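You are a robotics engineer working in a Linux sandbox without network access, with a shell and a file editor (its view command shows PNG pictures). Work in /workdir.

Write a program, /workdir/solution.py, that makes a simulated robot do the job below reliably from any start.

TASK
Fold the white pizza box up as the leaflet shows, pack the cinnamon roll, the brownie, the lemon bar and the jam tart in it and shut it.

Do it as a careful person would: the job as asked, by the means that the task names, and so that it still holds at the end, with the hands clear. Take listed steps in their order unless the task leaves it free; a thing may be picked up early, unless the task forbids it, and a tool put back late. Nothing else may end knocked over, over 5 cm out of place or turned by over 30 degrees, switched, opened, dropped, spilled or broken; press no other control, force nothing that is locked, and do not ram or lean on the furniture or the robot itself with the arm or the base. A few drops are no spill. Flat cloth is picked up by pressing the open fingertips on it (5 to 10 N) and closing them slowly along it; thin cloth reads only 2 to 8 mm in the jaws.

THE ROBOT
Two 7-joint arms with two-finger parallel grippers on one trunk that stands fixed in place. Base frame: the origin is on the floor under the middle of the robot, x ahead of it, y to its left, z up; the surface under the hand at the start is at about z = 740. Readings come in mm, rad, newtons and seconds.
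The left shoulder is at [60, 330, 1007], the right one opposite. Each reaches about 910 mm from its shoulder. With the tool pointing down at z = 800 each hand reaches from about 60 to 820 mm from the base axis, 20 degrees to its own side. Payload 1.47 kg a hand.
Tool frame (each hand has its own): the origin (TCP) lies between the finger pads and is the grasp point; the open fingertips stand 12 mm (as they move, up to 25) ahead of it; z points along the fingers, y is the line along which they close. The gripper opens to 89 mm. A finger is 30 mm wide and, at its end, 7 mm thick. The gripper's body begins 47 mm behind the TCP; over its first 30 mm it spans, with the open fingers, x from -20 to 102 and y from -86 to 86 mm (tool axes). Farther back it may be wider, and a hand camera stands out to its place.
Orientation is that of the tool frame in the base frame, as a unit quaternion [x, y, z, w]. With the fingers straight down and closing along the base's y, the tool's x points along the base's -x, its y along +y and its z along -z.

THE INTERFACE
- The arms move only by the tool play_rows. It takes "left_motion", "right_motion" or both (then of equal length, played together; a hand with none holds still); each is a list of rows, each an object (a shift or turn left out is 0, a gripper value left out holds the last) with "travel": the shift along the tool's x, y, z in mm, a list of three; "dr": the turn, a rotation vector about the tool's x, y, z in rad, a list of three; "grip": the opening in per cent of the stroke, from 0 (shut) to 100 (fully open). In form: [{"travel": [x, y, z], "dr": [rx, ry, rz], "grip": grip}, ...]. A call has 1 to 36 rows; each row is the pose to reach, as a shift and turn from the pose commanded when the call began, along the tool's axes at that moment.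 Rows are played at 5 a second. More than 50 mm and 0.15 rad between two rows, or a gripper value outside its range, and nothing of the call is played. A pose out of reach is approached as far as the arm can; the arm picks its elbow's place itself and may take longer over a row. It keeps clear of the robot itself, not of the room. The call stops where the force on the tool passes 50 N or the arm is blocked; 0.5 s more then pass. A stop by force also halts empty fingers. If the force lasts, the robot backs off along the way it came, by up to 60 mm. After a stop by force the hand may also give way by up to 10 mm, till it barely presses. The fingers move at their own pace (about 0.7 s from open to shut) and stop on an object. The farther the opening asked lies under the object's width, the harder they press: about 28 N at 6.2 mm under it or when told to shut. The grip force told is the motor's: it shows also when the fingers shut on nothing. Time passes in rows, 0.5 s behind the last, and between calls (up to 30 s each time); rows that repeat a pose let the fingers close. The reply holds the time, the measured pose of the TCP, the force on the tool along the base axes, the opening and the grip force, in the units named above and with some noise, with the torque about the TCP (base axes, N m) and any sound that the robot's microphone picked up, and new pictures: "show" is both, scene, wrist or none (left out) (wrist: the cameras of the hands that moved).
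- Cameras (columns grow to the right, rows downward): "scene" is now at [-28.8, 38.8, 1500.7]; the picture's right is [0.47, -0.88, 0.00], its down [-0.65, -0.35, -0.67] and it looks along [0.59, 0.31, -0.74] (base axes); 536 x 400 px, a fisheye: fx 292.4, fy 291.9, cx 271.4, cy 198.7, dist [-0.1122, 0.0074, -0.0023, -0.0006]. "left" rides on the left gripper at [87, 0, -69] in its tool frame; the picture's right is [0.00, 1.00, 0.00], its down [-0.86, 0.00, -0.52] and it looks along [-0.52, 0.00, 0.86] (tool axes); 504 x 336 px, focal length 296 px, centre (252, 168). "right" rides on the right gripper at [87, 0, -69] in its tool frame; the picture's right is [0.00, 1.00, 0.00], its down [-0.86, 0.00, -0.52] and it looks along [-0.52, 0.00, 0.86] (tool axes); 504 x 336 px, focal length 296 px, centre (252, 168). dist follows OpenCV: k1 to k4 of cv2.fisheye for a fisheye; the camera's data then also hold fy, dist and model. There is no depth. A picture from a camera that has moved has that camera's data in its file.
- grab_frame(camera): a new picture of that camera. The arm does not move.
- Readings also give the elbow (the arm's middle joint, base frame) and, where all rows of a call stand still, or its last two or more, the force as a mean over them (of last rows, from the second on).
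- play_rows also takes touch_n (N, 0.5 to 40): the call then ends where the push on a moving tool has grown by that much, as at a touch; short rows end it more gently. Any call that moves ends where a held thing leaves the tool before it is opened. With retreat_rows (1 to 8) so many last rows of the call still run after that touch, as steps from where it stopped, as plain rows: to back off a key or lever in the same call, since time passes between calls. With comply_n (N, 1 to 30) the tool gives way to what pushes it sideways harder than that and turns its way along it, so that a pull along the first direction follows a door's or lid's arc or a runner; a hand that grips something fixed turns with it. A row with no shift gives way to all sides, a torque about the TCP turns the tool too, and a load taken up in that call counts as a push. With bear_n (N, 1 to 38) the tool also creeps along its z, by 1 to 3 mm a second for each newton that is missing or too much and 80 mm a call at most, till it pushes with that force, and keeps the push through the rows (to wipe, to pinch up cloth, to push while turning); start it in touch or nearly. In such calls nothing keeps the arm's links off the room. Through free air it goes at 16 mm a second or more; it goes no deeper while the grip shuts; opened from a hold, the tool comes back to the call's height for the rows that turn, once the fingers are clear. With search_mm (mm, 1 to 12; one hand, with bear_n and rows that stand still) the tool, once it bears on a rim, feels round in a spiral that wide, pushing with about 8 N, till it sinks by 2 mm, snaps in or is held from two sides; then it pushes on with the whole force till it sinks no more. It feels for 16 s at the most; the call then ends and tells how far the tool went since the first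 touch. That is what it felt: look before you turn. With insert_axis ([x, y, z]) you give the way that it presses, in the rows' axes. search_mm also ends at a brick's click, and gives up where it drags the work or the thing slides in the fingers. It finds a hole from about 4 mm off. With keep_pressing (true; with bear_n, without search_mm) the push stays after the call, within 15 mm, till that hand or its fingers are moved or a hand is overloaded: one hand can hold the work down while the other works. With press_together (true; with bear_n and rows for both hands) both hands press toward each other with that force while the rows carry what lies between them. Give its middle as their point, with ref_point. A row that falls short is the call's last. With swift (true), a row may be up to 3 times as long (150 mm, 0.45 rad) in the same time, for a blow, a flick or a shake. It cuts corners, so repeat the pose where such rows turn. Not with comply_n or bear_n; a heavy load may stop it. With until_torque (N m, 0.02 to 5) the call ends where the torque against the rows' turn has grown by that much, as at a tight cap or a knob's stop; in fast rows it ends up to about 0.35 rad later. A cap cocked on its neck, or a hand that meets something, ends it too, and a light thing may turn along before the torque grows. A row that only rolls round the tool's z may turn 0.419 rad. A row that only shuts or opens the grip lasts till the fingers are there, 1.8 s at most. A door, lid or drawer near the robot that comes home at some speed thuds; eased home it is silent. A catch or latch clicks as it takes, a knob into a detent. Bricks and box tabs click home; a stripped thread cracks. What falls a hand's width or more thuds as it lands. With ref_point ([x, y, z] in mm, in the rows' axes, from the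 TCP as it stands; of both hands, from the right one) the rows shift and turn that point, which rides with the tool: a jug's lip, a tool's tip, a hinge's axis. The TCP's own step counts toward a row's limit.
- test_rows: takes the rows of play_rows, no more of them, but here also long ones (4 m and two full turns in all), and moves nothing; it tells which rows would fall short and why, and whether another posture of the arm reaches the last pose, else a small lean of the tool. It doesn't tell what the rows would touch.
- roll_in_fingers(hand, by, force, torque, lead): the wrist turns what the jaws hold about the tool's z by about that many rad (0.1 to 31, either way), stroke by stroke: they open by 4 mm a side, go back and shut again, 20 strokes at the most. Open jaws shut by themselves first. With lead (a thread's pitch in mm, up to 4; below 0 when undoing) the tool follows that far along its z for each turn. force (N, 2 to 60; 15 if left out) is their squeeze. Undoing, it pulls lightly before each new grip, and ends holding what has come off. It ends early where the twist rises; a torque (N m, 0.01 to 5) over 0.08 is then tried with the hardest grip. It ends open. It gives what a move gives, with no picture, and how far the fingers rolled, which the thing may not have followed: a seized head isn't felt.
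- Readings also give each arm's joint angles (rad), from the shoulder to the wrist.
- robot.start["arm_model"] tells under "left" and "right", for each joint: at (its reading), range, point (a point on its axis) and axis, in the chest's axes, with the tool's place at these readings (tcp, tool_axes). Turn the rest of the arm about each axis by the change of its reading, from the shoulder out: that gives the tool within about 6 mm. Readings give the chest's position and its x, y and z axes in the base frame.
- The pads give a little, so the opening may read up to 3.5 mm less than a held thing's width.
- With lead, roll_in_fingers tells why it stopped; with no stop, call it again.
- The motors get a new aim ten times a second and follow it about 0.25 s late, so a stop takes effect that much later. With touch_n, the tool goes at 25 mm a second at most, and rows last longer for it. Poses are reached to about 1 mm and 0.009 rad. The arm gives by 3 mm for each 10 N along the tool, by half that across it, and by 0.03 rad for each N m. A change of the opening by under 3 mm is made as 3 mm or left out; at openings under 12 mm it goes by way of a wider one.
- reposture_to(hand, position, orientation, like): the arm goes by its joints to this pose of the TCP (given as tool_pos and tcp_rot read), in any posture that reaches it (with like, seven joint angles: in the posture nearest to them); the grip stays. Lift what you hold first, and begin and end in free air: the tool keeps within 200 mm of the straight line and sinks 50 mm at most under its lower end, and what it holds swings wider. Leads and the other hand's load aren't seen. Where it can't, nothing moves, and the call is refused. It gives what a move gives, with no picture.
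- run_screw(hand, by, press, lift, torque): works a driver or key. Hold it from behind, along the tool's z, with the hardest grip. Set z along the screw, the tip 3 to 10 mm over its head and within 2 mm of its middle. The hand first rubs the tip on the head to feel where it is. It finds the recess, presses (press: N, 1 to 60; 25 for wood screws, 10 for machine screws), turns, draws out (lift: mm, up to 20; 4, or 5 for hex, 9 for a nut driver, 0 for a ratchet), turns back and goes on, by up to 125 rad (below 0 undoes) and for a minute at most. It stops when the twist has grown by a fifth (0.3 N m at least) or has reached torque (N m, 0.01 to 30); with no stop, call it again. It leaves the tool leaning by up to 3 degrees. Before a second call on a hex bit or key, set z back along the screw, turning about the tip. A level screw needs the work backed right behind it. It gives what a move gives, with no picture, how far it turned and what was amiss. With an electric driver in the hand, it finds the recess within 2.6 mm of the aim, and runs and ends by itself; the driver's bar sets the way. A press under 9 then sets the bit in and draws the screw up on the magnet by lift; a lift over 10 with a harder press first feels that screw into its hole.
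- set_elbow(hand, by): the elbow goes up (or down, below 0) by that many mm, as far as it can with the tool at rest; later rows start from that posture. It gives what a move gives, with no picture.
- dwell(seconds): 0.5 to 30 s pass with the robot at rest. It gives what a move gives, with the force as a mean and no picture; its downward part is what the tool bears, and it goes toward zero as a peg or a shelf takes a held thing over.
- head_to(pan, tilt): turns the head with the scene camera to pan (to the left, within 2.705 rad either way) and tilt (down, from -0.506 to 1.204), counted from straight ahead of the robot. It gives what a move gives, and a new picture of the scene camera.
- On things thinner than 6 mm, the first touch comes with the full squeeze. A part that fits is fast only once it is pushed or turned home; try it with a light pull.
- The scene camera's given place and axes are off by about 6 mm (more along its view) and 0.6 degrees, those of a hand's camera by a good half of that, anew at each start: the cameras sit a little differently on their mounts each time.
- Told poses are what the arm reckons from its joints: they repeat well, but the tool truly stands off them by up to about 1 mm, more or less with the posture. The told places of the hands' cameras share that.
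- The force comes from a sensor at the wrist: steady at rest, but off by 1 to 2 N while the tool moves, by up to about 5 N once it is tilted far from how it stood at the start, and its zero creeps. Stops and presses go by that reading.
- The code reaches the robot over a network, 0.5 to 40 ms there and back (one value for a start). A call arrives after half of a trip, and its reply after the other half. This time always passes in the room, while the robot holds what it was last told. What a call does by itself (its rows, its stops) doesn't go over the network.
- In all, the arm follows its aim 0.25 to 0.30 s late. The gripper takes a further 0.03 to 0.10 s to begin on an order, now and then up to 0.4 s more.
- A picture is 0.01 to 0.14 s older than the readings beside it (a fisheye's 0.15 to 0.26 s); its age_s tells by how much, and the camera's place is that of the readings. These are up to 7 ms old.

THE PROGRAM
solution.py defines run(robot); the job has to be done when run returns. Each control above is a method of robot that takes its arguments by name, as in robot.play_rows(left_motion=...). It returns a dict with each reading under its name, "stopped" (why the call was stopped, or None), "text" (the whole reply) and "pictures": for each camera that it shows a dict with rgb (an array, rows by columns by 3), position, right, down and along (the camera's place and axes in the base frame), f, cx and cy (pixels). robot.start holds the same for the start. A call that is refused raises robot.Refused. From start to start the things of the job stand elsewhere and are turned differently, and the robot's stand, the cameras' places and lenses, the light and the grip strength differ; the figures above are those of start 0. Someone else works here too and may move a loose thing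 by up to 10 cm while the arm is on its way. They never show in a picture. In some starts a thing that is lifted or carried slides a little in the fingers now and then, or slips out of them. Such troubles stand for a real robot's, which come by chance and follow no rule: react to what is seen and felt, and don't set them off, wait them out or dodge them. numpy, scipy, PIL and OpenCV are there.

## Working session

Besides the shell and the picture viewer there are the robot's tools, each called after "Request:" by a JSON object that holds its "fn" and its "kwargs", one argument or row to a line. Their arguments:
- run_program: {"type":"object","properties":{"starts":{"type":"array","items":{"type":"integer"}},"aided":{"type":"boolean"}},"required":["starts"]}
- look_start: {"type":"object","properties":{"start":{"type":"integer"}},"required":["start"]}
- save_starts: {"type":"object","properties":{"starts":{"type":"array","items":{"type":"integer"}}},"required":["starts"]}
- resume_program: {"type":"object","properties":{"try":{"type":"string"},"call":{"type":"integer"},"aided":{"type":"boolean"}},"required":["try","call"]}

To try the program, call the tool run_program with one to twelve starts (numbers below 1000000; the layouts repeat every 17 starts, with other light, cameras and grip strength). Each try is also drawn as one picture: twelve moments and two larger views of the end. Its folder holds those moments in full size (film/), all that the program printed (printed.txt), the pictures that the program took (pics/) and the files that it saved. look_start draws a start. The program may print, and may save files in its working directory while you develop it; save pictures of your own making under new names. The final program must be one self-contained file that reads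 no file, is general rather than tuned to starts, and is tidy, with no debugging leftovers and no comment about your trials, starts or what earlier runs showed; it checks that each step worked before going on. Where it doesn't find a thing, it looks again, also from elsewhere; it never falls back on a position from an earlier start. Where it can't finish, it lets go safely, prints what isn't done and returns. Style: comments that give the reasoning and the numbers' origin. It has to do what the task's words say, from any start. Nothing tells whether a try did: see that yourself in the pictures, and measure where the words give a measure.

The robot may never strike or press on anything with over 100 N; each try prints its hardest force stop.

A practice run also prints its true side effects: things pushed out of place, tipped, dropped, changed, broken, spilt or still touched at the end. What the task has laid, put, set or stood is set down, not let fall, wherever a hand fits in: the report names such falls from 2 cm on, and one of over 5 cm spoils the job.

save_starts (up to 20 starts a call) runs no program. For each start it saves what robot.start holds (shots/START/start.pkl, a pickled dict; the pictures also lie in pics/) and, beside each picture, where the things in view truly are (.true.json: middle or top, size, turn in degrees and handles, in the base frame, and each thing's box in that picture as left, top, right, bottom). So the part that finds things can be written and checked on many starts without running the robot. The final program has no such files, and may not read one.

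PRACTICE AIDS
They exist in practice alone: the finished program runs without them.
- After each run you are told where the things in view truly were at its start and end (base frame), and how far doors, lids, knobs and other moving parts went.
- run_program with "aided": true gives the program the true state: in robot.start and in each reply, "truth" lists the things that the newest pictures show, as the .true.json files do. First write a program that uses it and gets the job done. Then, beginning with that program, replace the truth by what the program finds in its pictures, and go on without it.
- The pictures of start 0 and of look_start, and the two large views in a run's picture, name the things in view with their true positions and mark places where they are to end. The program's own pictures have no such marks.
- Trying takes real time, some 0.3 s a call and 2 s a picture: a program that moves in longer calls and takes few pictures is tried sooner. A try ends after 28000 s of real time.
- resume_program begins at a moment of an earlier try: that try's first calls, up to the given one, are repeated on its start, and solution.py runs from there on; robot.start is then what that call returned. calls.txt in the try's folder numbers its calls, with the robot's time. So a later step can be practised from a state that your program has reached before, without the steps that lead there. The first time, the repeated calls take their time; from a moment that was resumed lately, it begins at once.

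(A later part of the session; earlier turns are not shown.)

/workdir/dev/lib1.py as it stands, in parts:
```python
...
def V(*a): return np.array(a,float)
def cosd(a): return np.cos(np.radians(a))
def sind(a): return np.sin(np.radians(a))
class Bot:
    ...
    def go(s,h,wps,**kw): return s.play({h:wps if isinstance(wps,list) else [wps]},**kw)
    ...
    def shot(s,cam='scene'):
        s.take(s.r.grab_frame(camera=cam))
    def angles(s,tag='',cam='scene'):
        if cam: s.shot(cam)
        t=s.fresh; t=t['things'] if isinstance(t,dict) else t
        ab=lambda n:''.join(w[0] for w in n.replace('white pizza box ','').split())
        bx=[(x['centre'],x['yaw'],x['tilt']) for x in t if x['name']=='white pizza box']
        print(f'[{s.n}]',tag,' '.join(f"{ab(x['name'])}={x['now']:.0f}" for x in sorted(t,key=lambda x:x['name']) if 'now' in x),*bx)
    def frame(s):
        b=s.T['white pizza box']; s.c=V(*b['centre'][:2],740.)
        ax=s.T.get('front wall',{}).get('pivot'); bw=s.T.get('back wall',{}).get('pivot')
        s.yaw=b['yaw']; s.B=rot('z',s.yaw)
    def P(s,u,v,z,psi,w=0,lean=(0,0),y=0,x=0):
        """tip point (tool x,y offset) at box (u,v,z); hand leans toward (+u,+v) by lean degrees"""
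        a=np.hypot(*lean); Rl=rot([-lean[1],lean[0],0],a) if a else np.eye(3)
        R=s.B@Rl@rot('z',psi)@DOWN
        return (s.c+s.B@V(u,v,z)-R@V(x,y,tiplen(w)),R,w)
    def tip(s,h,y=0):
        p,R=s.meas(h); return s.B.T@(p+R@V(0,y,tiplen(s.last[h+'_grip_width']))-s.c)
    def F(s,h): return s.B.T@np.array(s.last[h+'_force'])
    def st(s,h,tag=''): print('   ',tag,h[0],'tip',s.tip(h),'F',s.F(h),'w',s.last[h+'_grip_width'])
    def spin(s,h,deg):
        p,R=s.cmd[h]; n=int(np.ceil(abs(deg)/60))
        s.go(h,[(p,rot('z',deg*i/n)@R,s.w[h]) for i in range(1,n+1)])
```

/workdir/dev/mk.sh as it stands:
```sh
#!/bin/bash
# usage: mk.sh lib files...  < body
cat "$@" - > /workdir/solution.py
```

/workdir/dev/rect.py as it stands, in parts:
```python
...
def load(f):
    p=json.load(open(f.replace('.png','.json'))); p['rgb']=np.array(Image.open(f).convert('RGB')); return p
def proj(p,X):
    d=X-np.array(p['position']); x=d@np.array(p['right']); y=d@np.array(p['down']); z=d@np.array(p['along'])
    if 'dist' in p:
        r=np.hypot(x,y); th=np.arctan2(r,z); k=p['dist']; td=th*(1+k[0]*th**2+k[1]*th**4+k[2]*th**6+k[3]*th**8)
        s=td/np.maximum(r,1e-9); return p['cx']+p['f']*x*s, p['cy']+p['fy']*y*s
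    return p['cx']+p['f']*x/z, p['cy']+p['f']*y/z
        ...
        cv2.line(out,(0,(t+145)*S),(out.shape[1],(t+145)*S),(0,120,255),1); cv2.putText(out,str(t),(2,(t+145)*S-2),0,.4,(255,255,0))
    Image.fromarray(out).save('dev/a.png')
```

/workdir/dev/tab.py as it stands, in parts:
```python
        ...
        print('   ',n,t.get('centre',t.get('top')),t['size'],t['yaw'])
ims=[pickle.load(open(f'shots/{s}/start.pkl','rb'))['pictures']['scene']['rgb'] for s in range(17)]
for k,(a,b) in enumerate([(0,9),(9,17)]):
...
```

Request:
{"fn": "run_program", "kwargs": {
  "starts": [2],
  "aided": true
}}

```text
start 2: the program ran to its end; ended at 40 s after 30 calls; force stops 0; side effects: bakebox is still touched; picture: runs/005_start2/film.png
truly, at the start (base frame, mm): white pizza box middle [435.0, 121.0, 741.0], turned 8.0 degrees; cinnamon roll middle [687.0, -223.0, 758.0], turned -152.0 degrees; white pizza box inside top [434.0, 122.0, 743.0], turned 8.0 degrees; brownie middle [582.0, -182.0, 755.0], turned -147.0 degrees; lemon bar middle [646.0, -148.0, 755.0], turned -156.0 degrees; jam tart middle [623.0, -257.0, 754.0], turned -152.0 degrees; white pizza box front wall middle [450.0, 12.0, 741.0], turned to -0.0 degrees (shut 90.0, open 0.0); white pizza box right side middle [539.0, 135.0, 741.0], turned to 0.0 degrees (shut 90.0, open 0.0); white pizza box wall top middle [453.0, -15.0, 741.0], turned to -0.0 degrees (shut 90.0, open 0.0); white pizza box right front ear middle [554.0, 24.0, 741.0], turned to -0.0 degrees (shut 90.0, open 0.0); white pizza box left side middle [330.0, 106.0, 741.0], turned to 0.0 degrees (shut 90.0, open 0.0); white pizza box inner wall middle [457.0, -41.0, 741.0], turned to 0.0 degrees (shut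 90.0, open 0.0); white pizza box left front ear middle [346.0, -5.0, 741.0], turned to -0.0 degrees (shut 90.0, open 0.0); white pizza box back wall middle [420.0, 230.0, 741.0], turned to -0.0 degrees (shut 90.0, open 0.0); white pizza box right back ear middle [524.0, 244.0, 741.0], turned to 0.0 degrees (shut 90.0, open 0.0); white pizza box left back ear middle [316.0, 215.0, 741.0], turned to 0.0 degrees (shut 90.0, open 0.0)
truly, at the end (base frame, mm): white pizza box middle [436.0, 120.0, 741.0], turned 8.0 degrees; cinnamon roll middle [687.0, -223.0, 758.0], turned -152.0 degrees; white pizza box inside top [436.0, 121.0, 743.0], turned 8.0 degrees; brownie middle [582.0, -182.0, 755.0], turned -147.0 degrees; lemon bar middle [646.0, -148.0, 755.0], turned -156.0 degrees; jam tart middle [623.0, -257.0, 754.0], turned -152.0 degrees; white pizza box right side middle [540.0, 134.0, 741.0], turned to -0.0 degrees (shut 90.0, open 0.0); white pizza box left side middle [332.0, 105.0, 742.0], turned to 0.0 degrees (shut 90.0, open 0.0); white pizza box back wall middle [421.0, 229.0, 741.0], turned to 0.0 degrees (shut 90.0, open 0.0); white pizza box left back ear middle [317.0, 214.0, 742.0], turned to 0.0 degrees (shut 90.0, open 0.0); white pizza box right front ear middle [555.0, 23.0, 742.0], turned to 0.0 degrees (shut 90.0, open 0.0); white pizza box right back ear middle [525.0, 243.0, 742.0], turned to 0.0 degrees (shut 90.0, open 0.0); white pizza box front wall middle [451.0, 10.0, 742.0], turned to 0.0 degrees (shut 90.0, open 0.0); white pizza box left front ear middle [347.0, -6.0, 742.0], turned to 0.0 degrees (shut 90.0, open 0.0); white pizza box wall top middle [455.0, -16.0, 742.0], turned to -0.0 degrees (shut 90.0, open 0.0); white pizza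 box lid middle [406.0, 333.0, 742.0], turned to -0.0 degrees (shut 90.0, open 0.0)
truly, parts that move: white pizza box front wall turns from 90 (shut) to 0 (open) degrees: -0 at the start, -0 to -0 on the way, 0 at the end; white pizza box right side turns from 90 (shut) to 0 (open) degrees: 0 at the start, 0 to 0 on the way, -0 at the end; white pizza box wall top turns from 90 (shut) to 0 (open) degrees: -0 at the start, -0 to -0 on the way, -0 at the end; white pizza box right front ear turns from 90 (shut) to 0 (open) degrees: -0 at the start, -0 to -0 on the way, 0 at the end; white pizza box left side turns from 90 (shut) to 0 (open) degrees: 0 at the start, 0 to 0 on the way, 0 at the end; white pizza box inner wall turns from 90 (shut) to 0 (open) degrees: 0 at the start, 0 to 0 on the way, 0 at the end; white pizza box left front ear turns from 90 (shut) to 0 (open) degrees: -0 at the start, -0 to -0 on the way, 0 at the end; white pizza box back wall turns from 90 (shut) to 0 (open) degrees: -0 at the start, -0 to -0 on the way, 0 at the end
134, 0.333, 2.588, 2.061, 0.019, -1.265]
left_elbow: [138.0, 285.1, 1290.9]
right_tool_pos: [570.6, 120.6, 767.7]
right_tcp_rot: [0.756, -0.655, 0.001, 0.001]
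right_force: [0.7, 0.9, 2.0]
right_moment: [0.06, 0.04, -0.02]
right_grip_width: 0.0
right_finger_force: 22.6
right_joint angles: [1.292, 1.398, -1.299, 1.063, 1.283, 1.422, 1.703]
right_elbow: [189.0, -64.0, 1044.1]
right joints allow a turn about the tool's z of: [1.222, -4.887]
chest position: [-0.2, 0.1, 1007.0]
chest axes: [[1.0, 0.0, 0.0003], [0.0, 1.0, 0.0], [-0.0003, 0.0, 1.0]]
head pan, tilt: [0.319, 1.075]
stopped in row 14 (right hand): the force on the tool changed by as much as was asked; the commanded pose now lies on the row's line, as far along as the tool got
[11] touch bw=0 fw=0 lbe=0 lfe=0 ls=0 l=-0 rbe=0 rfe=0 rs=-0 wt=-0 ([436.0, 120.0, 741.0], 8.0, 0)
    0 r tip [134.1 -19.7   3.1] F [1.1 1.7 3.8] w 0.0
     l tip [-39.   19.    6.8] F [-1.8  4.2 13.7] w 0.0
[12] 0 bw=0 fw=0 lbe=0 lfe=0 ls=0 l=-0 rbe=0 rfe=0 rs=-0 wt=-0 ([436.0, 120.0, 741.0], 8.0, 0)
    3 r tip [133.5 -20.2   3.5] F [0.8 1.  2.5] w 0.0
     l tip [-39.   19.    6.8] F [-2.   4.1 13.8] w 0.0
[13] 3 bw=0 fw=0 lbe=0 lfe=0 ls=0 l=-0 rbe=0 rfe=0 rs=-0 wt=-0 ([436.0, 120.0, 741.0], 8.0, 0)
    6 r tip [132.5 -20.7   5. ] F [ 0.   0.2 -0.1] w 0.0
     l tip [-39.   19.    6.8] F [-2.1  4.  13.6] w 0.0
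[14] 6 bw=0 fw=0 lbe=0 lfe=0 ls=0 l=-0 rbe=0 rfe=0 rs=-0 wt=-0 ([436.0, 120.0, 741.0], 8.0, 0)
    10 r tip [132.4 -20.8   8.8] F [ 0.3 -0.1  0. ] w 0.0
     l tip [-39.   18.9   6.8] F [-2.1  4.2 13.7] w 0.0
[15] 10 bw=0 fw=0 lbe=0 lfe=0 ls=0 l=-0 rbe=0 rfe=0 rs=-0 wt=-0 ([436.0, 120.0, 741.0], 8.0, 0)
    15 r tip [131.3 -20.9  13.4] F [0. 0. 0.] w 0.0
     l tip [-39.   18.9   6.8] F [-2.3  4.1 13.9] w 0.0
[16] 15 bw=0 fw=0 lbe=0 lfe=0 ls=0 l=-0 rbe=0 rfe=0 rs=-0 wt=-0 ([436.0, 120.0, 741.0], 8.0, 0)
    20 r tip [130.  -20.8  16.5] F [ 0.2 -0.2 -0.2] w 0.0
     l tip [-38.9  18.8   6.8] F [-2.   4.  13.5] w 0.0
[17] 20 bw=0 fw=0 lbe=0 lfe=0 ls=0 l=-0 rbe=0 rfe=0 rs=-0 wt=-0 ([436.0, 120.0, 741.0], 8.0, 0)
    30 r tip [126.9 -20.9  23.5] F [0.1 0.1 0.1] w 0.0
     l tip [-38.9  18.7   6.8] F [-2.1  3.8 13.6] w 0.0
[18] 30 bw=0 fw=0 lbe=0 lfe=0 ls=0 l=-0 rbe=0 rfe=0 rs=-0 wt=-0 ([436.0, 120.0, 741.0], 8.0, 0)
    40 r tip [121.9 -20.6  31. ] F [ 0.1 -0.2  0. ] w 0.0
     l tip [-38.9  18.7   6.8] F [-1.9  3.6 13.4] w 0.0
[19] 40 bw=0 fw=0 lbe=0 lfe=0 ls=0 l=-0 rbe=0 rfe=0 rs=-0 wt=-0 ([436.0, 120.0, 741.0], 8.0, 0)
```

```bash
cd /workdir; head -12 runs/005_start2/printed.txt | cut -c1-150; ls runs/005_start2/film runs/005_start2/pics | tr '\n' ' '
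```

```text
     l tip [-39.7  20.3   8. ] F [0.4 0.4 1.5] w 0.0
     l tip [-39.2  19.4   6.9] F [-1.7  4.3 11.6] w 0.0
     r tip [144.2 -20.2   1.4] F [ 0.1 -0.3  0.2] w 0.0
     r tip [134.2 -19.3   3.3] F [0.8 0.8 2. ] w 0.0
     l tip [-39.1  19.    6.8] F [-2.3  4.4 14.5] w 0.0
time: 30.7
left_tool_pos: [386.4, 141.8, 768.8]
left_tcp_rot: [0.974, 0.068, 0.141, 0.166]
left_force: [-2.9, 4.0, 14.5]
left_still pressing with: 15
left_moment: [-0.03, 0.18, -0.03]
left_grip_width: 0.0
runs/005_start2/film: 00_0s.png 01_8s.png 02_23s.png 03_31s.png 04_31s.png 05_32s.png 06_34s.png 07_34s.png 08_36s.png 09_37s.png 10_40s.png 11_40s.png  runs/005_start2/pics: 000_left.json 000_left.png 000_right.json 000_right.png 000_scene.json 000_scene.png 016_scene.json 016_scene.png 018_scene.json 018_scene.png 020_scene.json 020_scene.png 022_scene.json 022_scene.png 024_scene.json 024_scene.png 026_scene.json 026_scene.png 028_scene.json 028_scene.png 030_scene.json 030_scene.png 032_scene.json 032_scene.png 033_right.json 033_right.png 034_left.json 034_left.png 
```

View /workdir/runs/005_start2/film.png

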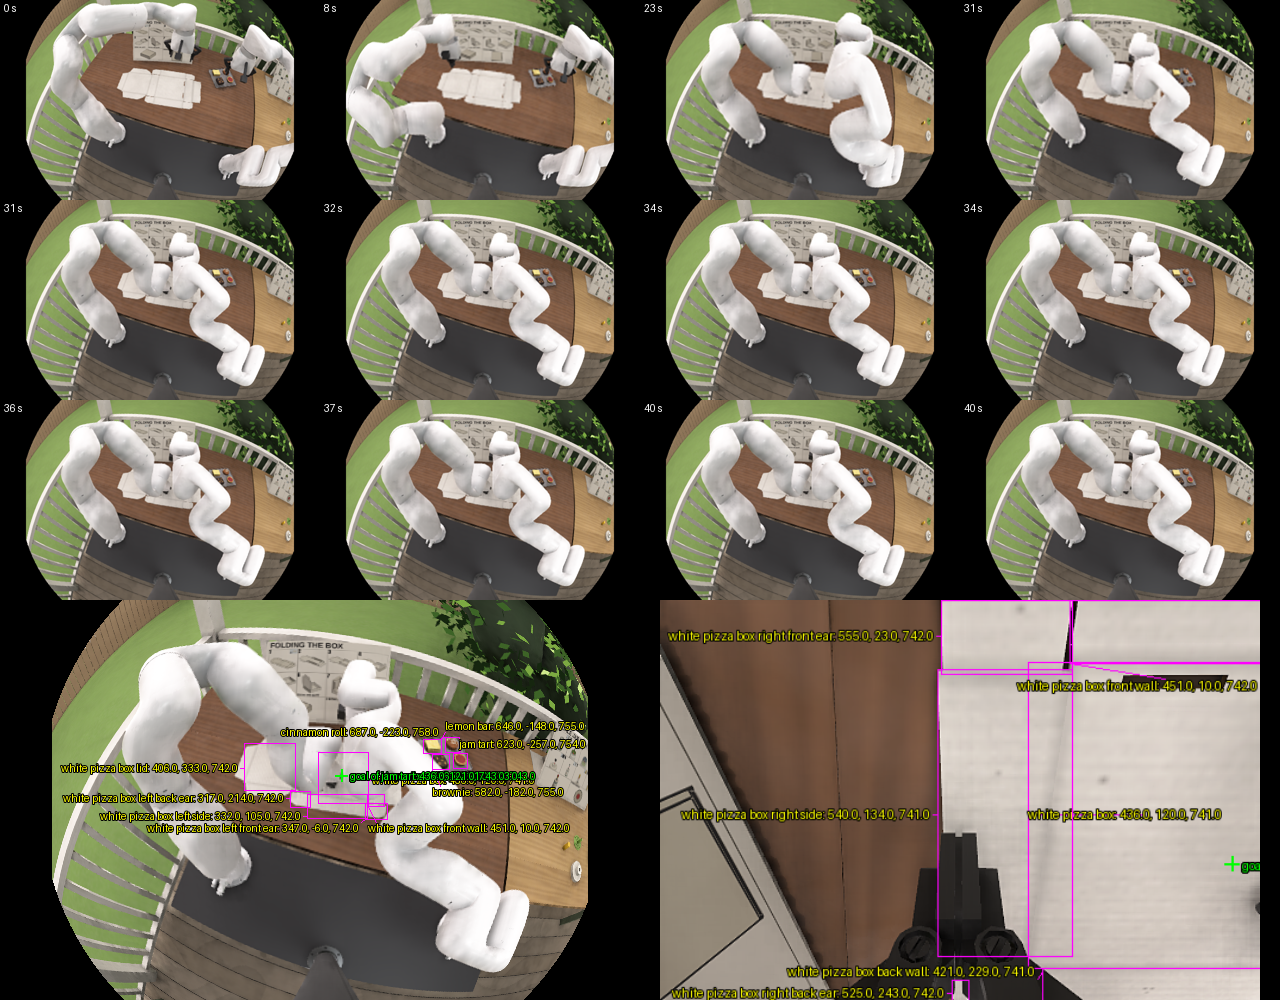

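```bash
cd /workdir; cat > dev/logp.py <<'E'
import builtins as _b
def print(*a,**k):
    with open('log.txt','a') as f: _b.print(*a,file=f,**k)
E
cat > dev/last.sh <<'E'
#!/bin/bash
d=$(ls -d /workdir/runs/* | sort | tail -1); echo $d; cut -c1-${1:-200} $d/log.txt; tail -5 $d/printed.txt | cut -c1-200
E
chmod +x dev/last.sh
dev/mk.sh dev/logp.py dev/lib1.py <<'E'
def run(robot):
    b=Bot(robot); b.frame(); P=b.P
    b.go(L,P(-30,200,200,0)); b.spin(L,180)
    b.go(Rt,P(60,-150,200,0)); b.spin(Rt,-270)
    H=lambda z:P(-40,20,z,180,0,(-15,20))
    b.go(L,[H(100),H(15)])
    b.go(L,H(0),touch_n=3,step=2); b.st(L)
    p,R=b.cmd[L]; b.go(L,[(p,R,0)]*6,bear_n=20,keep_pressing=True); b.st(L)
    def trial(name,Q,off):
        print('==',name)
        b.go(Rt,[Q(140+off,60),Q(140+off,8)])
        b.go(Rt,Q(140+off,-5),touch_n=2,step=1); b.st(Rt)
        b.go(Rt,[b.cmd[Rt]+(b.w[Rt],)]*5,bear_n=2); b.st(Rt,'bear')
        p,R=b.cmd[Rt]; w=b.w[Rt]; U=b.B[:,0]; Z=V(0,0,1)
        for i in range(30):
            p=p-U*(1 if i>0 else 6); b.go(Rt,(p,R,w)); b.st(Rt,i)
            if b.F(Rt)[0]>7: break
        for th in (3,6,10,20,30):
            b.go(Rt,(p-U*47.5*(1-cosd(th))+Z*47.5*sind(th),R,w),step=2); b.st(Rt,th)
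        b.angles(name); b.shot(Rt)
        b.go(Rt,(p+U*15+Z*30,R,w)); b.angles('released')
    trial('back',lambda u,z:P(u,-20,z,-270),6)
    trial('pad',lambda u,z:P(u,-20,z,-270,60,(5,0),y=-30),0)
E
```

```text
(no output)
```

Request:
{"fn": "run_program", "kwargs": {
  "starts": [2],
  "aided": true
}}

```text
start 2: the program ran to its end; ended at 65 s after 51 calls; force stops 0; side effects: bakebox is still touched; picture: runs/006_start2/film.png
truly, at the start (base frame, mm): white pizza box middle [435.0, 121.0, 741.0], turned 8.0 degrees; cinnamon roll middle [687.0, -223.0, 758.0], turned -152.0 degrees; white pizza box inside top [434.0, 122.0, 743.0], turned 8.0 degrees; brownie middle [582.0, -182.0, 755.0], turned -147.0 degrees; lemon bar middle [646.0, -148.0, 755.0], turned -156.0 degrees; jam tart middle [623.0, -257.0, 754.0], turned -152.0 degrees; white pizza box front wall middle [450.0, 12.0, 741.0], turned to -0.0 degrees (shut 90.0, open 0.0); white pizza box right side middle [539.0, 135.0, 741.0], turned to 0.0 degrees (shut 90.0, open 0.0); white pizza box wall top middle [453.0, -15.0, 741.0], turned to -0.0 degrees (shut 90.0, open 0.0); white pizza box right front ear middle [554.0, 24.0, 741.0], turned to -0.0 degrees (shut 90.0, open 0.0); white pizza box left side middle [330.0, 106.0, 741.0], turned to 0.0 degrees (shut 90.0, open 0.0); white pizza box inner wall middle [457.0, -41.0, 741.0], turned to 0.0 degrees (shut 90.0, open 0.0); white pizza box left front ear middle [346.0, -5.0, 741.0], turned to -0.0 degrees (shut 90.0, open 0.0); white pizza box back wall middle [420.0, 230.0, 741.0], turned to -0.0 degrees (shut 90.0, open 0.0); white pizza box right back ear middle [524.0, 244.0, 741.0], turned to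 0.0 degrees (shut 90.0, open 0.0); white pizza box left back ear middle [316.0, 215.0, 741.0], turned to 0.0 degrees (shut 90.0, open 0.0)
truly, at the end (base frame, mm): white pizza box middle [434.0, 116.0, 741.0], turned 6.0 degrees; cinnamon roll middle [687.0, -223.0, 758.0], turned -152.0 degrees; white pizza box inside top [434.0, 118.0, 743.0], turned 6.0 degrees; brownie middle [582.0, -182.0, 755.0], turned -147.0 degrees; lemon bar middle [646.0, -148.0, 755.0], turned -156.0 degrees; jam tart middle [623.0, -257.0, 754.0], turned -152.0 degrees; white pizza box right side middle [539.0, 127.0, 743.0], turned to 3.6 degrees (shut 90.0, open 0.0); white pizza box left side middle [330.0, 105.0, 742.0], turned to 0.8 degrees (shut 90.0, open 0.0); white pizza box back wall middle [422.0, 226.0, 742.0], turned to 0.1 degrees (shut 90.0, open 0.0); white pizza box left back ear middle [318.0, 214.0, 742.0], turned to 0.0 degrees (shut 90.0, open 0.0); white pizza box right front ear middle [551.0, 16.0, 743.0], turned to -0.0 degrees (shut 90.0, open 0.0); white pizza box right back ear middle [527.0, 236.0, 743.0], turned to -0.0 degrees (shut 90.0, open 0.0); white pizza box front wall middle [446.0, 6.0, 742.0], turned to 0.0 degrees (shut 90.0, open 0.0); white pizza box left front ear middle [342.0, -7.0, 742.0], turned to 0.0 degrees (shut 90.0, open 0.0); white pizza box wall top middle [449.0, -20.0, 742.0], turned to -0.0 degrees (shut 90.0, open 0.0); white pizza box lid middle [411.0, 330.0, 742.0], turned to -0.1 degrees (shut 90.0, open 0.0)
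truly, parts that move: white pizza box front wall turns from 90 (shut) to 0 (open) degrees: -0 at the start, -0 to -0 on the way, 0 at the end; white pizza box right side turns from 90 (shut) to 0 (open) degrees: 0 at the start, 0 to 14.9 on the way, 3.6 at the end; white pizza box wall top turns from 90 (shut) to 0 (open) degrees: -0 at the start, -0 to -0 on the way, -0 at the end; white pizza box right front ear turns from 90 (shut) to 0 (open) degrees: -0 at the start, -0 to -0 on the way, -0 at the end; white pizza box left side turns from 90 (shut) to 0 (open) degrees: 0 at the start, 0 to 0.8 on the way, 0.8 at the end; white pizza box inner wall turns from 90 (shut) to 0 (open) degrees: 0 at the start, 0 to 0 on the way, -0 at the end; white pizza box left front ear turns from 90 (shut) to 0 (open) degrees: -0 at the start, -0 to -0 on the way, 0 at the end; white pizza box back wall turns from 90 (shut) to 0 (open) degrees: -0 at the start, -0 to 0.2 on the way, 0.1 at the end
```

```bash
cd /workdir; dev/last.sh
```

```text
/workdir/runs/006_start2
     l tip [-39.6  19.9   7.8] F [0.2 0.7 2.1] w 0.0
     l tip [-39.   18.9   6.8] F [-2.3  5.2 15.5] w 0.0
== back
     r tip [144.5 -20.2   1.5] F [ 0.4 -0.3  0.3] w 0.0
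    bear r tip [145.3 -20.1   1.4] F [0.1 1.1 2.1] w 0.0
    0 r tip [139.6 -20.7   1.2] F [ 0.9 -0.6  2. ] w 0.0
    1 r tip [138.4 -20.5   1.3] F [1.3 0.  1.7] w 0.0
    2 r tip [137.7 -20.6   1.2] F [1.4 0.2 2.5] w 0.0
    3 r tip [136.9 -20.8   1.2] F [1.4 0.  2.3] w 0.0
    4 r tip [135.9 -20.7   1.3] F [ 1.7 -1.3  2.3] w 0.0
    5 r tip [135.7 -20.8   1.3] F [ 3.4 -0.5  1.8] w 0.0
    6 r tip [135.3 -20.9   1.1] F [6.3 0.3 1. ] w 0.0
    7 r tip [135.2 -20.8   1.1] F [ 6.6 -0.4  1. ] w 0.0
    8 r tip [134.7 -21.4   1.2] F [ 7.8 -0.1  0.7] w 0.0
    3 r tip [134.1 -22.1   2.4] F [ 8.9 -0.2 -0.5] w 0.0
    6 r tip [134.1 -22.    4. ] F [ 7.8  0.  -0.8] w 0.0
    10 r tip [133.  -22.7   6.9] F [ 7.6 -1.3 -1.5] w 0.0
    20 r tip [131.4 -22.9  14.6] F [ 8.6 -1.7 -1.6] w 0.0
    30 r tip [124.8 -20.1  24.6] F [ 0.1 -0.   0.1] w 0.0
[24] back bw=0 fw=0 lbe=0 lfe=0 ls=1 l=-0 rbe=0 rfe=-0 rs=0 wt=-0 ([435.0, 118.0, 741.0], 7.0, 0)
[25] released bw=0 fw=0 lbe=0 lfe=0 ls=1 rbe=0 rfe=-0 rs=0 wt=-0 ([435.0, 118.0, 741.0], 7.0, 0)
== pad
     r tip [109.7 -20.5   4.7] F [-0.2  0.2  0.2] w 60.0
    bear r tip [110.1 -20.7   4.5] F [-0.6 -0.6  2.6] w 60.0
    0 r tip [103.9 -20.8   4.4] F [ 0.9 -0.3  2.2] w 60.4
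    1 r tip [103.9 -20.7   4.4] F [ 0.6 -0.2  2.2] w 60.4
    2 r tip [103.1 -20.9   4.2] F [ 1.5 -0.2  2.3] w 60.4
    3 r tip [101.9 -20.6   4.5] F [ 1.8 -0.3  2. ] w 60.4
    4 r tip [100.7 -20.4   4.5] F [ 1.5 -0.3  1.8] w 60.4
    5 r tip [ 99.5 -20.9   4.5] F [1.4 0.  2.2] w 60.4
    6 r tip [ 98.2 -20.6   4.5] F [1.6 0.2 2.4] w 60.4
    7 r tip [ 97.5 -20.7   4.4] F [2.7 0.4 2. ] w 60.8
    8 r tip [ 97.4 -20.6   4.4] F [ 3.3 -0.8  1.9] w 60.8
    9 r tip [ 97.  -20.7   4.6] F [5.7 0.4 0.9] w 61.2
    10 r tip [ 96.6 -21.    4.5] F [8.6 0.8 0.2] w 61.6
    3 r tip [ 96.7 -21.2   5.6] F [ 7.4  0.6 -0.4] w 61.6
    6 r tip [ 96.1 -21.7   7.7] F [ 7.8 -0.3 -0.9] w 61.2
    10 r tip [ 95.6 -21.8  11.2] F [ 7.3 -0.  -1.4] w 61.2
    20 r tip [ 94.1 -22.9  18.3] F [ 8.  -0.4 -2.7] w 61.6
    30 r tip [ 87.1 -20.7  27.3] F [ 0.2 -0.1  0.2] w 60.0
[44] pad bw=0 fw=0 iw=-0 lbe=0 lfe=0 ls=1 rbe=-0 rfe=-0 rs=4 wt=-0 ([434.0, 116.0, 741.0], 6.0, 0)
[45] released bw=0 fw=0 lbe=0 lfe=0 ls=1 l=-0 rbe=-0 rfe=-0 rs=4 wt=-0 ([434.0, 116.0, 741.0], 6.0, 0)
```

```bash
cd /workdir; cat >> dev/lib1.py <<'E'
    def ax(s,h,d): return (s.cmd[h][1].T@s.B@np.array(d,float)).tolist()
    def here(s,h,d=(0,0,0),w=None): return (s.cmd[h][0]+s.B@np.array(d,float),s.cmd[h][1],s.w[h] if w is None else w)
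    def press(s,h,n,rows=6,d=(0,0,-1),keep=False):
        k={'keep_pressing':True} if keep else {}
        return s.go(h,[s.here(h)]*rows,bear_n=n,insert_axis=s.ax(h,d),**k)
E
dev/mk.sh dev/logp.py dev/lib1.py <<'E'
def run(robot):
    b=Bot(robot); b.frame(); P=b.P
    b.go(L,P(-30,200,200,0)); b.spin(L,180)
    b.go(Rt,P(60,-150,200,0)); b.spin(Rt,-270)
    H=lambda z:P(-40,10,z,180,0,(-20,20))
    b.go(L,[H(100),H(12)])
    b.press(L,20,12,keep=True); b.st(L)
    Q=lambda u,z:P(u,-10,z,-270)
    b.go(Rt,[Q(142,60),Q(142,5)])
    b.press(Rt,2,8); b.st(Rt,'bear')
    b.go(Rt,b.here(Rt,(-15,0,0)),touch_n=5,step=1.5); b.st(Rt,'edge')
    b.press(Rt,12,5,(-1,0,0)); b.st(Rt,'push')
    b.go(Rt,b.here(Rt,(0,0,25)),step=2,bear_n=12,insert_axis=b.ax(Rt,(-1,0,0))); b.st(Rt,'up'); b.st(L)
    b.angles('lifted')
    b.go(Rt,b.here(Rt,(15,0,0))); b.angles('released')
    b.go(Rt,Q(142,4))
    for th in (40,60,90,110,130):
        r=35
        a=[Q(81.5+r*cosd(t)+7*sind(t),1.3+max(3,r*sind(t)-7*max(0,cosd(t)))) for t in np.arange(20,th+1,10)]
        b.go(Rt,a,step=5); b.st(Rt,th); b.angles(th)
        b.go(Rt,a[::-1]+[Q(142,4)],step=10); b.angles('released')
    robot.dwell(seconds=20); b.angles('later')
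    b.shot(Rt)
E
```

```text
(no output)
```

Request:
{"fn": "run_program", "kwargs": {
  "starts": [2],
  "aided": true
}}

```text
start 2: the program ran to its end; ended at 94 s after 38 calls; force stops 0; side effects: bakebox is still touched; picture: runs/007_start2/film.png
truly, at the start (base frame, mm): white pizza box middle [435.0, 121.0, 741.0], turned 8.0 degrees; cinnamon roll middle [687.0, -223.0, 758.0], turned -152.0 degrees; white pizza box inside top [434.0, 122.0, 743.0], turned 8.0 degrees; brownie middle [582.0, -182.0, 755.0], turned -147.0 degrees; lemon bar middle [646.0, -148.0, 755.0], turned -156.0 degrees; jam tart middle [623.0, -257.0, 754.0], turned -152.0 degrees; white pizza box front wall middle [450.0, 12.0, 741.0], turned to -0.0 degrees (shut 90.0, open 0.0); white pizza box right side middle [539.0, 135.0, 741.0], turned to 0.0 degrees (shut 90.0, open 0.0); white pizza box wall top middle [453.0, -15.0, 741.0], turned to -0.0 degrees (shut 90.0, open 0.0); white pizza box right front ear middle [554.0, 24.0, 741.0], turned to -0.0 degrees (shut 90.0, open 0.0); white pizza box left side middle [330.0, 106.0, 741.0], turned to 0.0 degrees (shut 90.0, open 0.0); white pizza box inner wall middle [457.0, -41.0, 741.0], turned to 0.0 degrees (shut 90.0, open 0.0); white pizza box left front ear middle [346.0, -5.0, 741.0], turned to -0.0 degrees (shut 90.0, open 0.0); white pizza box back wall middle [420.0, 230.0, 741.0], turned to -0.0 degrees (shut 90.0, open 0.0); white pizza box right back ear middle [524.0, 244.0, 741.0], turned to 0.0 degrees (shut 90.0, open 0.0); white pizza box left back ear middle [316.0, 215.0, 741.0], turned to 0.0 degrees (shut 90.0, open 0.0)
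truly, at the end (base frame, mm): white pizza box middle [435.0, 118.0, 741.0], turned 7.0 degrees; cinnamon roll middle [687.0, -223.0, 758.0], turned -152.0 degrees; white pizza box inside top [435.0, 120.0, 743.0], turned 7.0 degrees; brownie middle [582.0, -182.0, 755.0], turned -147.0 degrees; lemon bar middle [646.0, -148.0, 755.0], turned -156.0 degrees; jam tart middle [623.0, -257.0, 754.0], turned -152.0 degrees; white pizza box right side middle [539.0, 130.0, 743.0], turned to 3.2 degrees (shut 90.0, open 0.0); white pizza box left side middle [330.0, 106.0, 742.0], turned to 0.0 degrees (shut 90.0, open 0.0); white pizza box back wall middle [422.0, 227.0, 741.0], turned to 0.0 degrees (shut 90.0, open 0.0); white pizza box left back ear middle [318.0, 215.0, 742.0], turned to 0.0 degrees (shut 90.0, open 0.0); white pizza box right front ear middle [552.0, 18.0, 743.0], turned to 0.0 degrees (shut 90.0, open 0.0); white pizza box right back ear middle [526.0, 239.0, 743.0], turned to 0.0 degrees (shut 90.0, open 0.0); white pizza box front wall middle [448.0, 8.0, 742.0], turned to 0.0 degrees (shut 90.0, open 0.0); white pizza box left front ear middle [344.0, -6.0, 742.0], turned to 0.0 degrees (shut 90.0, open 0.0); white pizza box wall top middle [451.0, -18.0, 742.0], turned to -0.0 degrees (shut 90.0, open 0.0); white pizza box inner wall middle [454.0, -45.0, 742.0], turned to -0.0 degrees (shut 90.0, open 0.0)
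truly, parts that move: white pizza box front wall turns from 90 (shut) to 0 (open) degrees: -0 at the start, -0 to -0 on the way, 0 at the end; white pizza box right side turns from 90 (shut) to 0 (open) degrees: 0 at the start, 0 to 3.3 on the way, 3.2 at the end; white pizza box wall top turns from 90 (shut) to 0 (open) degrees: -0 at the start, -0 to -0 on the way, -0 at the end; white pizza box right front ear turns from 90 (shut) to 0 (open) degrees: -0 at the start, -0 to -0 on the way, 0 at the end; white pizza box left side turns from 90 (shut) to 0 (open) degrees: 0 at the start, 0 to 0 on the way, 0 at the end; white pizza box inner wall turns from 90 (shut) to 0 (open) degrees: 0 at the start, 0 to 0 on the way, -0 at the end; white pizza box left front ear turns from 90 (shut) to 0 (open) degrees: -0 at the start, -0 to -0 on the way, 0 at the end; white pizza box back wall turns from 90 (shut) to 0 (open) degrees: -0 at the start, -0 to -0 on the way, 0 at the end
```

```bash
cd /workdir; dev/last.sh
```

```text
/workdir/runs/007_start2
     l tip [-39.9  10.1   7.9] F [-3.3  4.5 19.5] w 0.0
    bear r tip [141.9  -9.8   1.3] F [-1.  -0.7  2.4] w 0.0
    edge r tip [134.2 -10.3   1.3] F [1.9 0.  2.2] w 0.0
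    push r tip [132.5 -11.9   1.3] F [10.3  0.1  0. ] w 0.0
    up r tip [119.7 -10.7  25.1] F [ 0.   0.3 -0.3] w 0.0
     l tip [-41.5   9.    7.8] F [-5.6  3.3 19.8] w 0.0
[11] lifted bw=0 fw=0 iw=-0 lbe=0 lfe=0 ls=0 rbe=0 rfe=0 rs=3 wt=-0 ([433.0, 119.0, 741.0], 7.0, 0)
[12] released bw=0 fw=0 iw=-0 lbe=0 lfe=0 ls=0 rbe=0 rfe=0 rs=3 wt=-0 ([433.0, 119.0, 741.0], 7.0, 0)
    40 r tip [113.1  -9.5  18.4] F [ 0.4 -0.2  0. ] w 0.0
[14] 40 bw=0 fw=0 iw=-0 lbe=0 lfe=0 ls=0 rbe=0 rfe=0 rs=3 wt=-0 ([433.0, 119.0, 741.0], 7.0, 0)
[15] released bw=0 fw=0 iw=-0 lbe=0 lfe=0 ls=0 rbe=0 rfe=0 rs=3 wt=-0 ([433.0, 119.0, 741.0], 7.0, 0)
    60 r tip [105.6  -8.5  27.6] F [ 0.2 -0.3 -0.1] w 0.0
[16] 60 bw=0 fw=0 iw=-0 lbe=0 lfe=0 ls=0 rbe=0 rfe=0 rs=3 wt=-0 ([433.0, 119.0, 741.0], 7.0, 0)
[17] released bw=0 fw=0 iw=-0 lbe=0 lfe=0 ls=0 rbe=0 rfe=0 rs=3 wt=-0 ([433.0, 118.0, 741.0], 7.0, 0)
    90 r tip [89.2 -9.3 36. ] F [-0.  -0.1  0. ] w 0.0
[18] 90 bw=0 fw=0 iw=-0 lbe=0 lfe=0 ls=0 rbe=0 rfe=0 rs=3 wt=-0 ([434.0, 118.0, 741.0], 7.0, 0)
[19] released bw=0 fw=0 iw=-0 lbe=0 lfe=0 ls=0 rbe=0 rfe=0 rs=3 wt=-0 ([434.0, 118.0, 741.0], 7.0, 0)
    110 r tip [75.9 -9.6 33.8] F [-0.1 -0.1  0.1] w 0.0
[20] 110 bw=0 fw=0 iw=-0 lbe=0 lfe=0 ls=0 rbe=0 rfe=0 rs=3 wt=-0 ([434.0, 118.0, 741.0], 7.0, 0)
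[21] released bw=0 fw=0 iw=-0 lbe=0 lfe=0 ls=0 rbe=0 rfe=0 rs=3 wt=-0 ([434.0, 118.0, 741.0], 7.0, 0)
    130 r tip [64.2 -8.7 27.8] F [ 0.2  0.1 -0.1] w 0.0
[22] 130 bw=0 fw=0 iw=-0 lbe=0 lfe=0 ls=0 rbe=0 rfe=0 rs=3 wt=-0 ([434.0, 118.0, 741.0], 7.0, 0)
[23] released bw=0 fw=0 iw=-0 lbe=0 lfe=0 ls=0 rbe=0 rfe=0 rs=3 wt=-0 ([434.0, 118.0, 741.0], 7.0, 0)
[23] later bw=0 fw=0 iw=-0 lbe=0 lfe=0 ls=0 rbe=0 rfe=0 rs=3 wt=-0 ([435.0, 118.0, 741.0], 7.0, 0)
```

```bash
cd /workdir; dev/mk.sh dev/logp.py dev/lib1.py <<'E'
def run(robot):
    b=Bot(robot); b.frame(); P=b.P
    b.go(Rt,P(60,-150,200,0)); b.spin(Rt,-270)
    b.go(L,P(-30,200,200,0)); b.spin(L,180)
    H=lambda z:P(-40,10,z,180,0,(-20,20))
    b.go(L,[H(100),H(12)])
    b.press(L,22,12,keep=True); b.st(L)
    Q=lambda u,z,a=6:P(u,-10,z,-270,50,(a,0),y=-25)
    st=lambda t:print('   ',t,b.tip(Rt,-25),b.F(Rt))
    b.go(Rt,[Q(136,60),Q(136,5)])
    b.press(Rt,2,8); st('bear')
    b.go(Rt,b.here(Rt,(-15,0,0)),touch_n=4,step=1.5); st('edge')
    b.press(Rt,12,4,(-1,0,0)); st('push')
    for i in range(6):
        b.go(Rt,b.here(Rt,(0,0,5)),step=1.7,bear_n=12,insert_axis=b.ax(Rt,(-1,0,0))); st('up')
    b.angles('lifted')
    b.go(Rt,b.here(Rt,(15,0,0))); b.angles('released')
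    b.go(Rt,Q(138,4,20))
    for th in (40,60,90,110,130):
        r=40
        a=[Q(81.5+r*cosd(t)+1*sind(t),max(4,r*sind(t)-7*max(0,cosd(t))),20) for t in np.arange(0,th+1,10)]
        b.go(Rt,a,step=5); st(th); b.angles(th)
        b.go(Rt,a[::-1]+[Q(138,4,20)],step=10); b.angles('released')
    robot.dwell(seconds=10); b.angles('later')
    b.shot(Rt)
E
```

```text
(no output)
```

Request:
{"fn": "run_program", "kwargs": {
  "starts": [2],
  "aided": true
}}

```text
start 2: the program crashed; ended at 43 s after 30 calls; force stops 1, the hardest at 57 N; side effects: bakebox is still touched; picture: runs/008_start2/film.png
truly, at the start (base frame, mm): white pizza box middle [435.0, 121.0, 741.0], turned 8.0 degrees; cinnamon roll middle [687.0, -223.0, 758.0], turned -152.0 degrees; white pizza box inside top [434.0, 122.0, 743.0], turned 8.0 degrees; brownie middle [582.0, -182.0, 755.0], turned -147.0 degrees; lemon bar middle [646.0, -148.0, 755.0], turned -156.0 degrees; jam tart middle [623.0, -257.0, 754.0], turned -152.0 degrees; white pizza box front wall middle [450.0, 12.0, 741.0], turned to -0.0 degrees (shut 90.0, open 0.0); white pizza box right side middle [539.0, 135.0, 741.0], turned to 0.0 degrees (shut 90.0, open 0.0); white pizza box wall top middle [453.0, -15.0, 741.0], turned to -0.0 degrees (shut 90.0, open 0.0); white pizza box right front ear middle [554.0, 24.0, 741.0], turned to -0.0 degrees (shut 90.0, open 0.0); white pizza box left side middle [330.0, 106.0, 741.0], turned to 0.0 degrees (shut 90.0, open 0.0); white pizza box inner wall middle [457.0, -41.0, 741.0], turned to 0.0 degrees (shut 90.0, open 0.0); white pizza box left front ear middle [346.0, -5.0, 741.0], turned to -0.0 degrees (shut 90.0, open 0.0); white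 pizza box back wall middle [420.0, 230.0, 741.0], turned to -0.0 degrees (shut 90.0, open 0.0); white pizza box right back ear middle [524.0, 244.0, 741.0], turned to 0.0 degrees (shut 90.0, open 0.0); white pizza box left back ear middle [316.0, 215.0, 741.0], turned to 0.0 degrees (shut 90.0, open 0.0)
truly, at the end (base frame, mm): white pizza box middle [435.0, 120.0, 741.0], turned 8.0 degrees; cinnamon roll middle [687.0, -223.0, 758.0], turned -152.0 degrees; white pizza box inside top [435.0, 122.0, 743.0], turned 8.0 degrees; brownie middle [582.0, -182.0, 755.0], turned -147.0 degrees; lemon bar middle [646.0, -148.0, 755.0], turned -156.0 degrees; jam tart middle [623.0, -257.0, 754.0], turned -152.0 degrees; white pizza box left side middle [331.0, 106.0, 741.0], turned to 0.0 degrees (shut 90.0, open 0.0); white pizza box back wall middle [421.0, 229.0, 741.0], turned to 0.0 degrees (shut 90.0, open 0.0); white pizza box left back ear middle [317.0, 215.0, 741.0], turned to 0.0 degrees (shut 90.0, open 0.0); white pizza box right side middle [540.0, 134.0, 742.0], turned to 0.0 degrees (shut 90.0, open 0.0); white pizza box front wall middle [450.0, 11.0, 742.0], turned to -0.0 degrees (shut 90.0, open 0.0); white pizza box right front ear middle [555.0, 23.0, 742.0], turned to -0.0 degrees (shut 90.0, open 0.0); white pizza box wall top middle [454.0, -16.0, 742.0], turned to -0.0 degrees (shut 90.0, open 0.0); white pizza box right back ear middle [525.0, 243.0, 741.0], turned to 0.0 degrees (shut 90.0, open 0.0); white pizza box left front ear middle [346.0, -6.0, 742.0], turned to -0.0 degrees (shut 90.0, open 0.0); white pizza box inner wall middle [457.0, -42.0, 742.0], turned to -0.0 degrees (shut 90.0, open 0.0)
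truly, parts that move: white pizza box front wall turns from 90 (shut) to 0 (open) degrees: -0 at the start, -0 to -0 on the way, -0 at the end; white pizza box right side turns from 90 (shut) to 0 (open) degrees: 0 at the start, 0 to 0 on the way, 0 at the end; white pizza box wall top turns from 90 (shut) to 0 (open) degrees: -0 at the start, -0 to -0 on the way, -0 at the end; white pizza box right front ear turns from 90 (shut) to 0 (open) degrees: -0 at the start, -0 to -0 on the way, -0 at the end; white pizza box left side turns from 90 (shut) to 0 (open) degrees: 0 at the start, 0 to 0 on the way, 0 at the end; white pizza box inner wall turns from 90 (shut) to 0 (open) degrees: 0 at the start, 0 to 0 on the way, -0 at the end; white pizza box left front ear turns from 90 (shut) to 0 (open) degrees: -0 at the start, -0 to -0 on the way, -0 at the end; white pizza box back wall turns from 90 (shut) to 0 (open) degrees: -0 at the start, -0 to -0 on the way, 0 at the end
Traceback (most recent call last):
  File "solution.py", line 114, in run
    b.go(Rt,a,step=5); st(th); b.angles(th)
    ~~~~^^^^^^^^^^^^^
  File "solution.py", line 59, in go
    def go(s,h,wps,**kw): return s.play({h:wps if isinstance(wps,list) else [wps]},**kw)
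                                 ~~~~~~^^^^^^^^^^^^^^^^^^^^^^^^^^^^^^^^^^^^^^^^^^^^^^^^^
  File "solution.py", line 48, in play
    r=s.r.play_rows(**{h+'_motion':s.rows(h,d[i:i+36]) for h,d in D.items()},**k); s.take(r); s.n+=1
Refused: row 1 steps farther than a row can; nothing moved
```

```bash
cd /workdir; dev/last.sh
```

```text
/workdir/runs/008_start2
   STOP stopped in row 12 (left hand): the force on the tool passed its limit at 57 N (the readings are from after the stop) (hand on the other arm); the commanded pose
     l tip [-23.7  23.6   7.4] F [-3.5  5.2 21.4] w 0.0
   !! right hand out of reach, approached as far as the arm can: row 17 (row 17: joint 7 at its end (1 is at the shoulder); short by 9.0 mm and 0.122 rad)
    bear [119.9 -57.7  73.5] [-0.1  0.2  0. ]
    edge [104.4 -57.5  73.1] [ 0.3  0.1 -0.1]
    push [ 85.1 -58.2  73.3] [ 0.2 -0.   0. ]
    up [ 70.  -57.5  78.8] [-0.3 -0.4  0.1]
    up [ 55.4 -57.7  84. ] [ 0.   0.  -0.2]
    up [ 40.2 -58.5  88.9] [ 0.4 -0.6 -0.2]
    up [ 25.2 -58.2  94.4] [-0.1  0.4  0. ]
    up [  9.7 -58.1  99. ] [ 0.2 -0.1 -0.2]
    up [ -4.3 -58.2 105.1] [ 0.1  0.2 -0.2]
[16] lifted bw=0 fw=-0 iw=-0 lbe=0 lfe=0 ls=0 l=-0 rbe=0 rs=0 wt=-0 ([435.0, 120.0, 741.0], 8.0, 0)
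[17] released bw=0 fw=-0 iw=-0 lbe=0 lfe=0 ls=0 rbe=0 rfe=-0 rs=0 wt=-0 ([435.0, 120.0, 741.0], 8.0, 0)
   !! right hand out of reach, approached as far as the arm can: row 2 (row 2: joint 7 at its end (1 is at the shoulder); short by 15.0 mm and 0.052 rad)
   !! right hand out of reach, approached as far as the arm can: row 1 (row 1: joint 7 at its end (1 is at the shoulder); short by 4.0 mm and 0.017 rad)
    40 [ 50.8 -43.1  71.8] [ 0.3  0.1 -0.2]
[19] 40 bw=0 fw=-0 iw=-0 lbe=0 lfe=0 ls=0 rbe=0 rfe=-0 rs=0 wt=-0 ([435.0, 120.0, 741.0], 8.0, 0)
   !! right hand out of reach, approached as far as the arm can: row 1 (row 1: joint 7 at its end (1 is at the shoulder); short by 9.0 mm and 0.052 rad)
[20] released bw=0 fw=-0 iw=-0 lbe=0 lfe=0 ls=0 rbe=0 rfe=-0 rs=0 wt=-0 ([435.0, 120.0, 741.0], 8.0, 0)
   !! right hand out of reach, approached as far as the arm can: row 1 (row 1: joint 7 at its end (1 is at the shoulder); short by 4.0 mm and 0.017 rad)
    60 [ 51.1 -43.3  71.3] [-0.2 -0.3  0.3]
[21] 60 bw=0 fw=-0 iw=-0 lbe=0 lfe=0 ls=0 rbe=0 rfe=-0 rs=0 wt=-0 ([435.0, 120.0, 741.0], 8.0, 0)
   !! right hand out of reach, approached as far as the arm can: row 1 (row 1: joint 7 at its end (1 is at the shoulder); short by 10.0 mm and 0.052 rad)
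[22] released bw=0 fw=-0 iw=-0 lbe=0 lfe=0 ls=0 rbe=0 rfe=-0 rs=0 wt=-0 ([435.0, 120.0, 741.0], 8.0, 0)
   !! right hand out of reach, approached as far as the arm can: row 1 (row 1: joint 7 at its end (1 is at the shoulder); short by 5.0 mm and 0.017 rad)
           ~~~~~~~~~~~~^^
Refused: row 1 steps farther than a row can; nothing moved
```

```bash
cd /workdir; cat > dev/tops.py <<'E'
import sys; sys.path.insert(0,'dev')
from rect import *
import pickle
S=0.27
x,y=np.meshgrid(np.arange(950,50,-1/S),np.arange(900,-560,-1/S),indexing='ij')
X=np.stack([x,y,x*0+740],-1)
outs=[]
for s in range(17):
    p=pickle.load(open(f'shots/{s}/start.pkl','rb'))['pictures']['scene']
    u,v=proj(p,X); im=cv2.remap(p['rgb'],(u-.5).astype('f4'),(v-.5).astype('f4'),cv2.INTER_LINEAR)
    for t in range(200,950,200): cv2.line(im,(0,int((950-t)*S)),(999,int((950-t)*S)),(0,255,255),1)
    for t in range(-400,900,200): cv2.line(im,(int((900-t)*S),0),(int((900-t)*S),999),(0,255,255) if t else (255,0,0),1)
    cv2.putText(im,str(s),(5,20),0,.7,(255,0,0),2)
    outs.append(im)
outs+= [outs[0]*0]*3
Image.fromarray(np.vstack([np.hstack(outs[i:i+4]) for i in range(0,20,4)])).save('dev/a.png')
E
python3 dev/tops.py
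```

```text
(no output)
```

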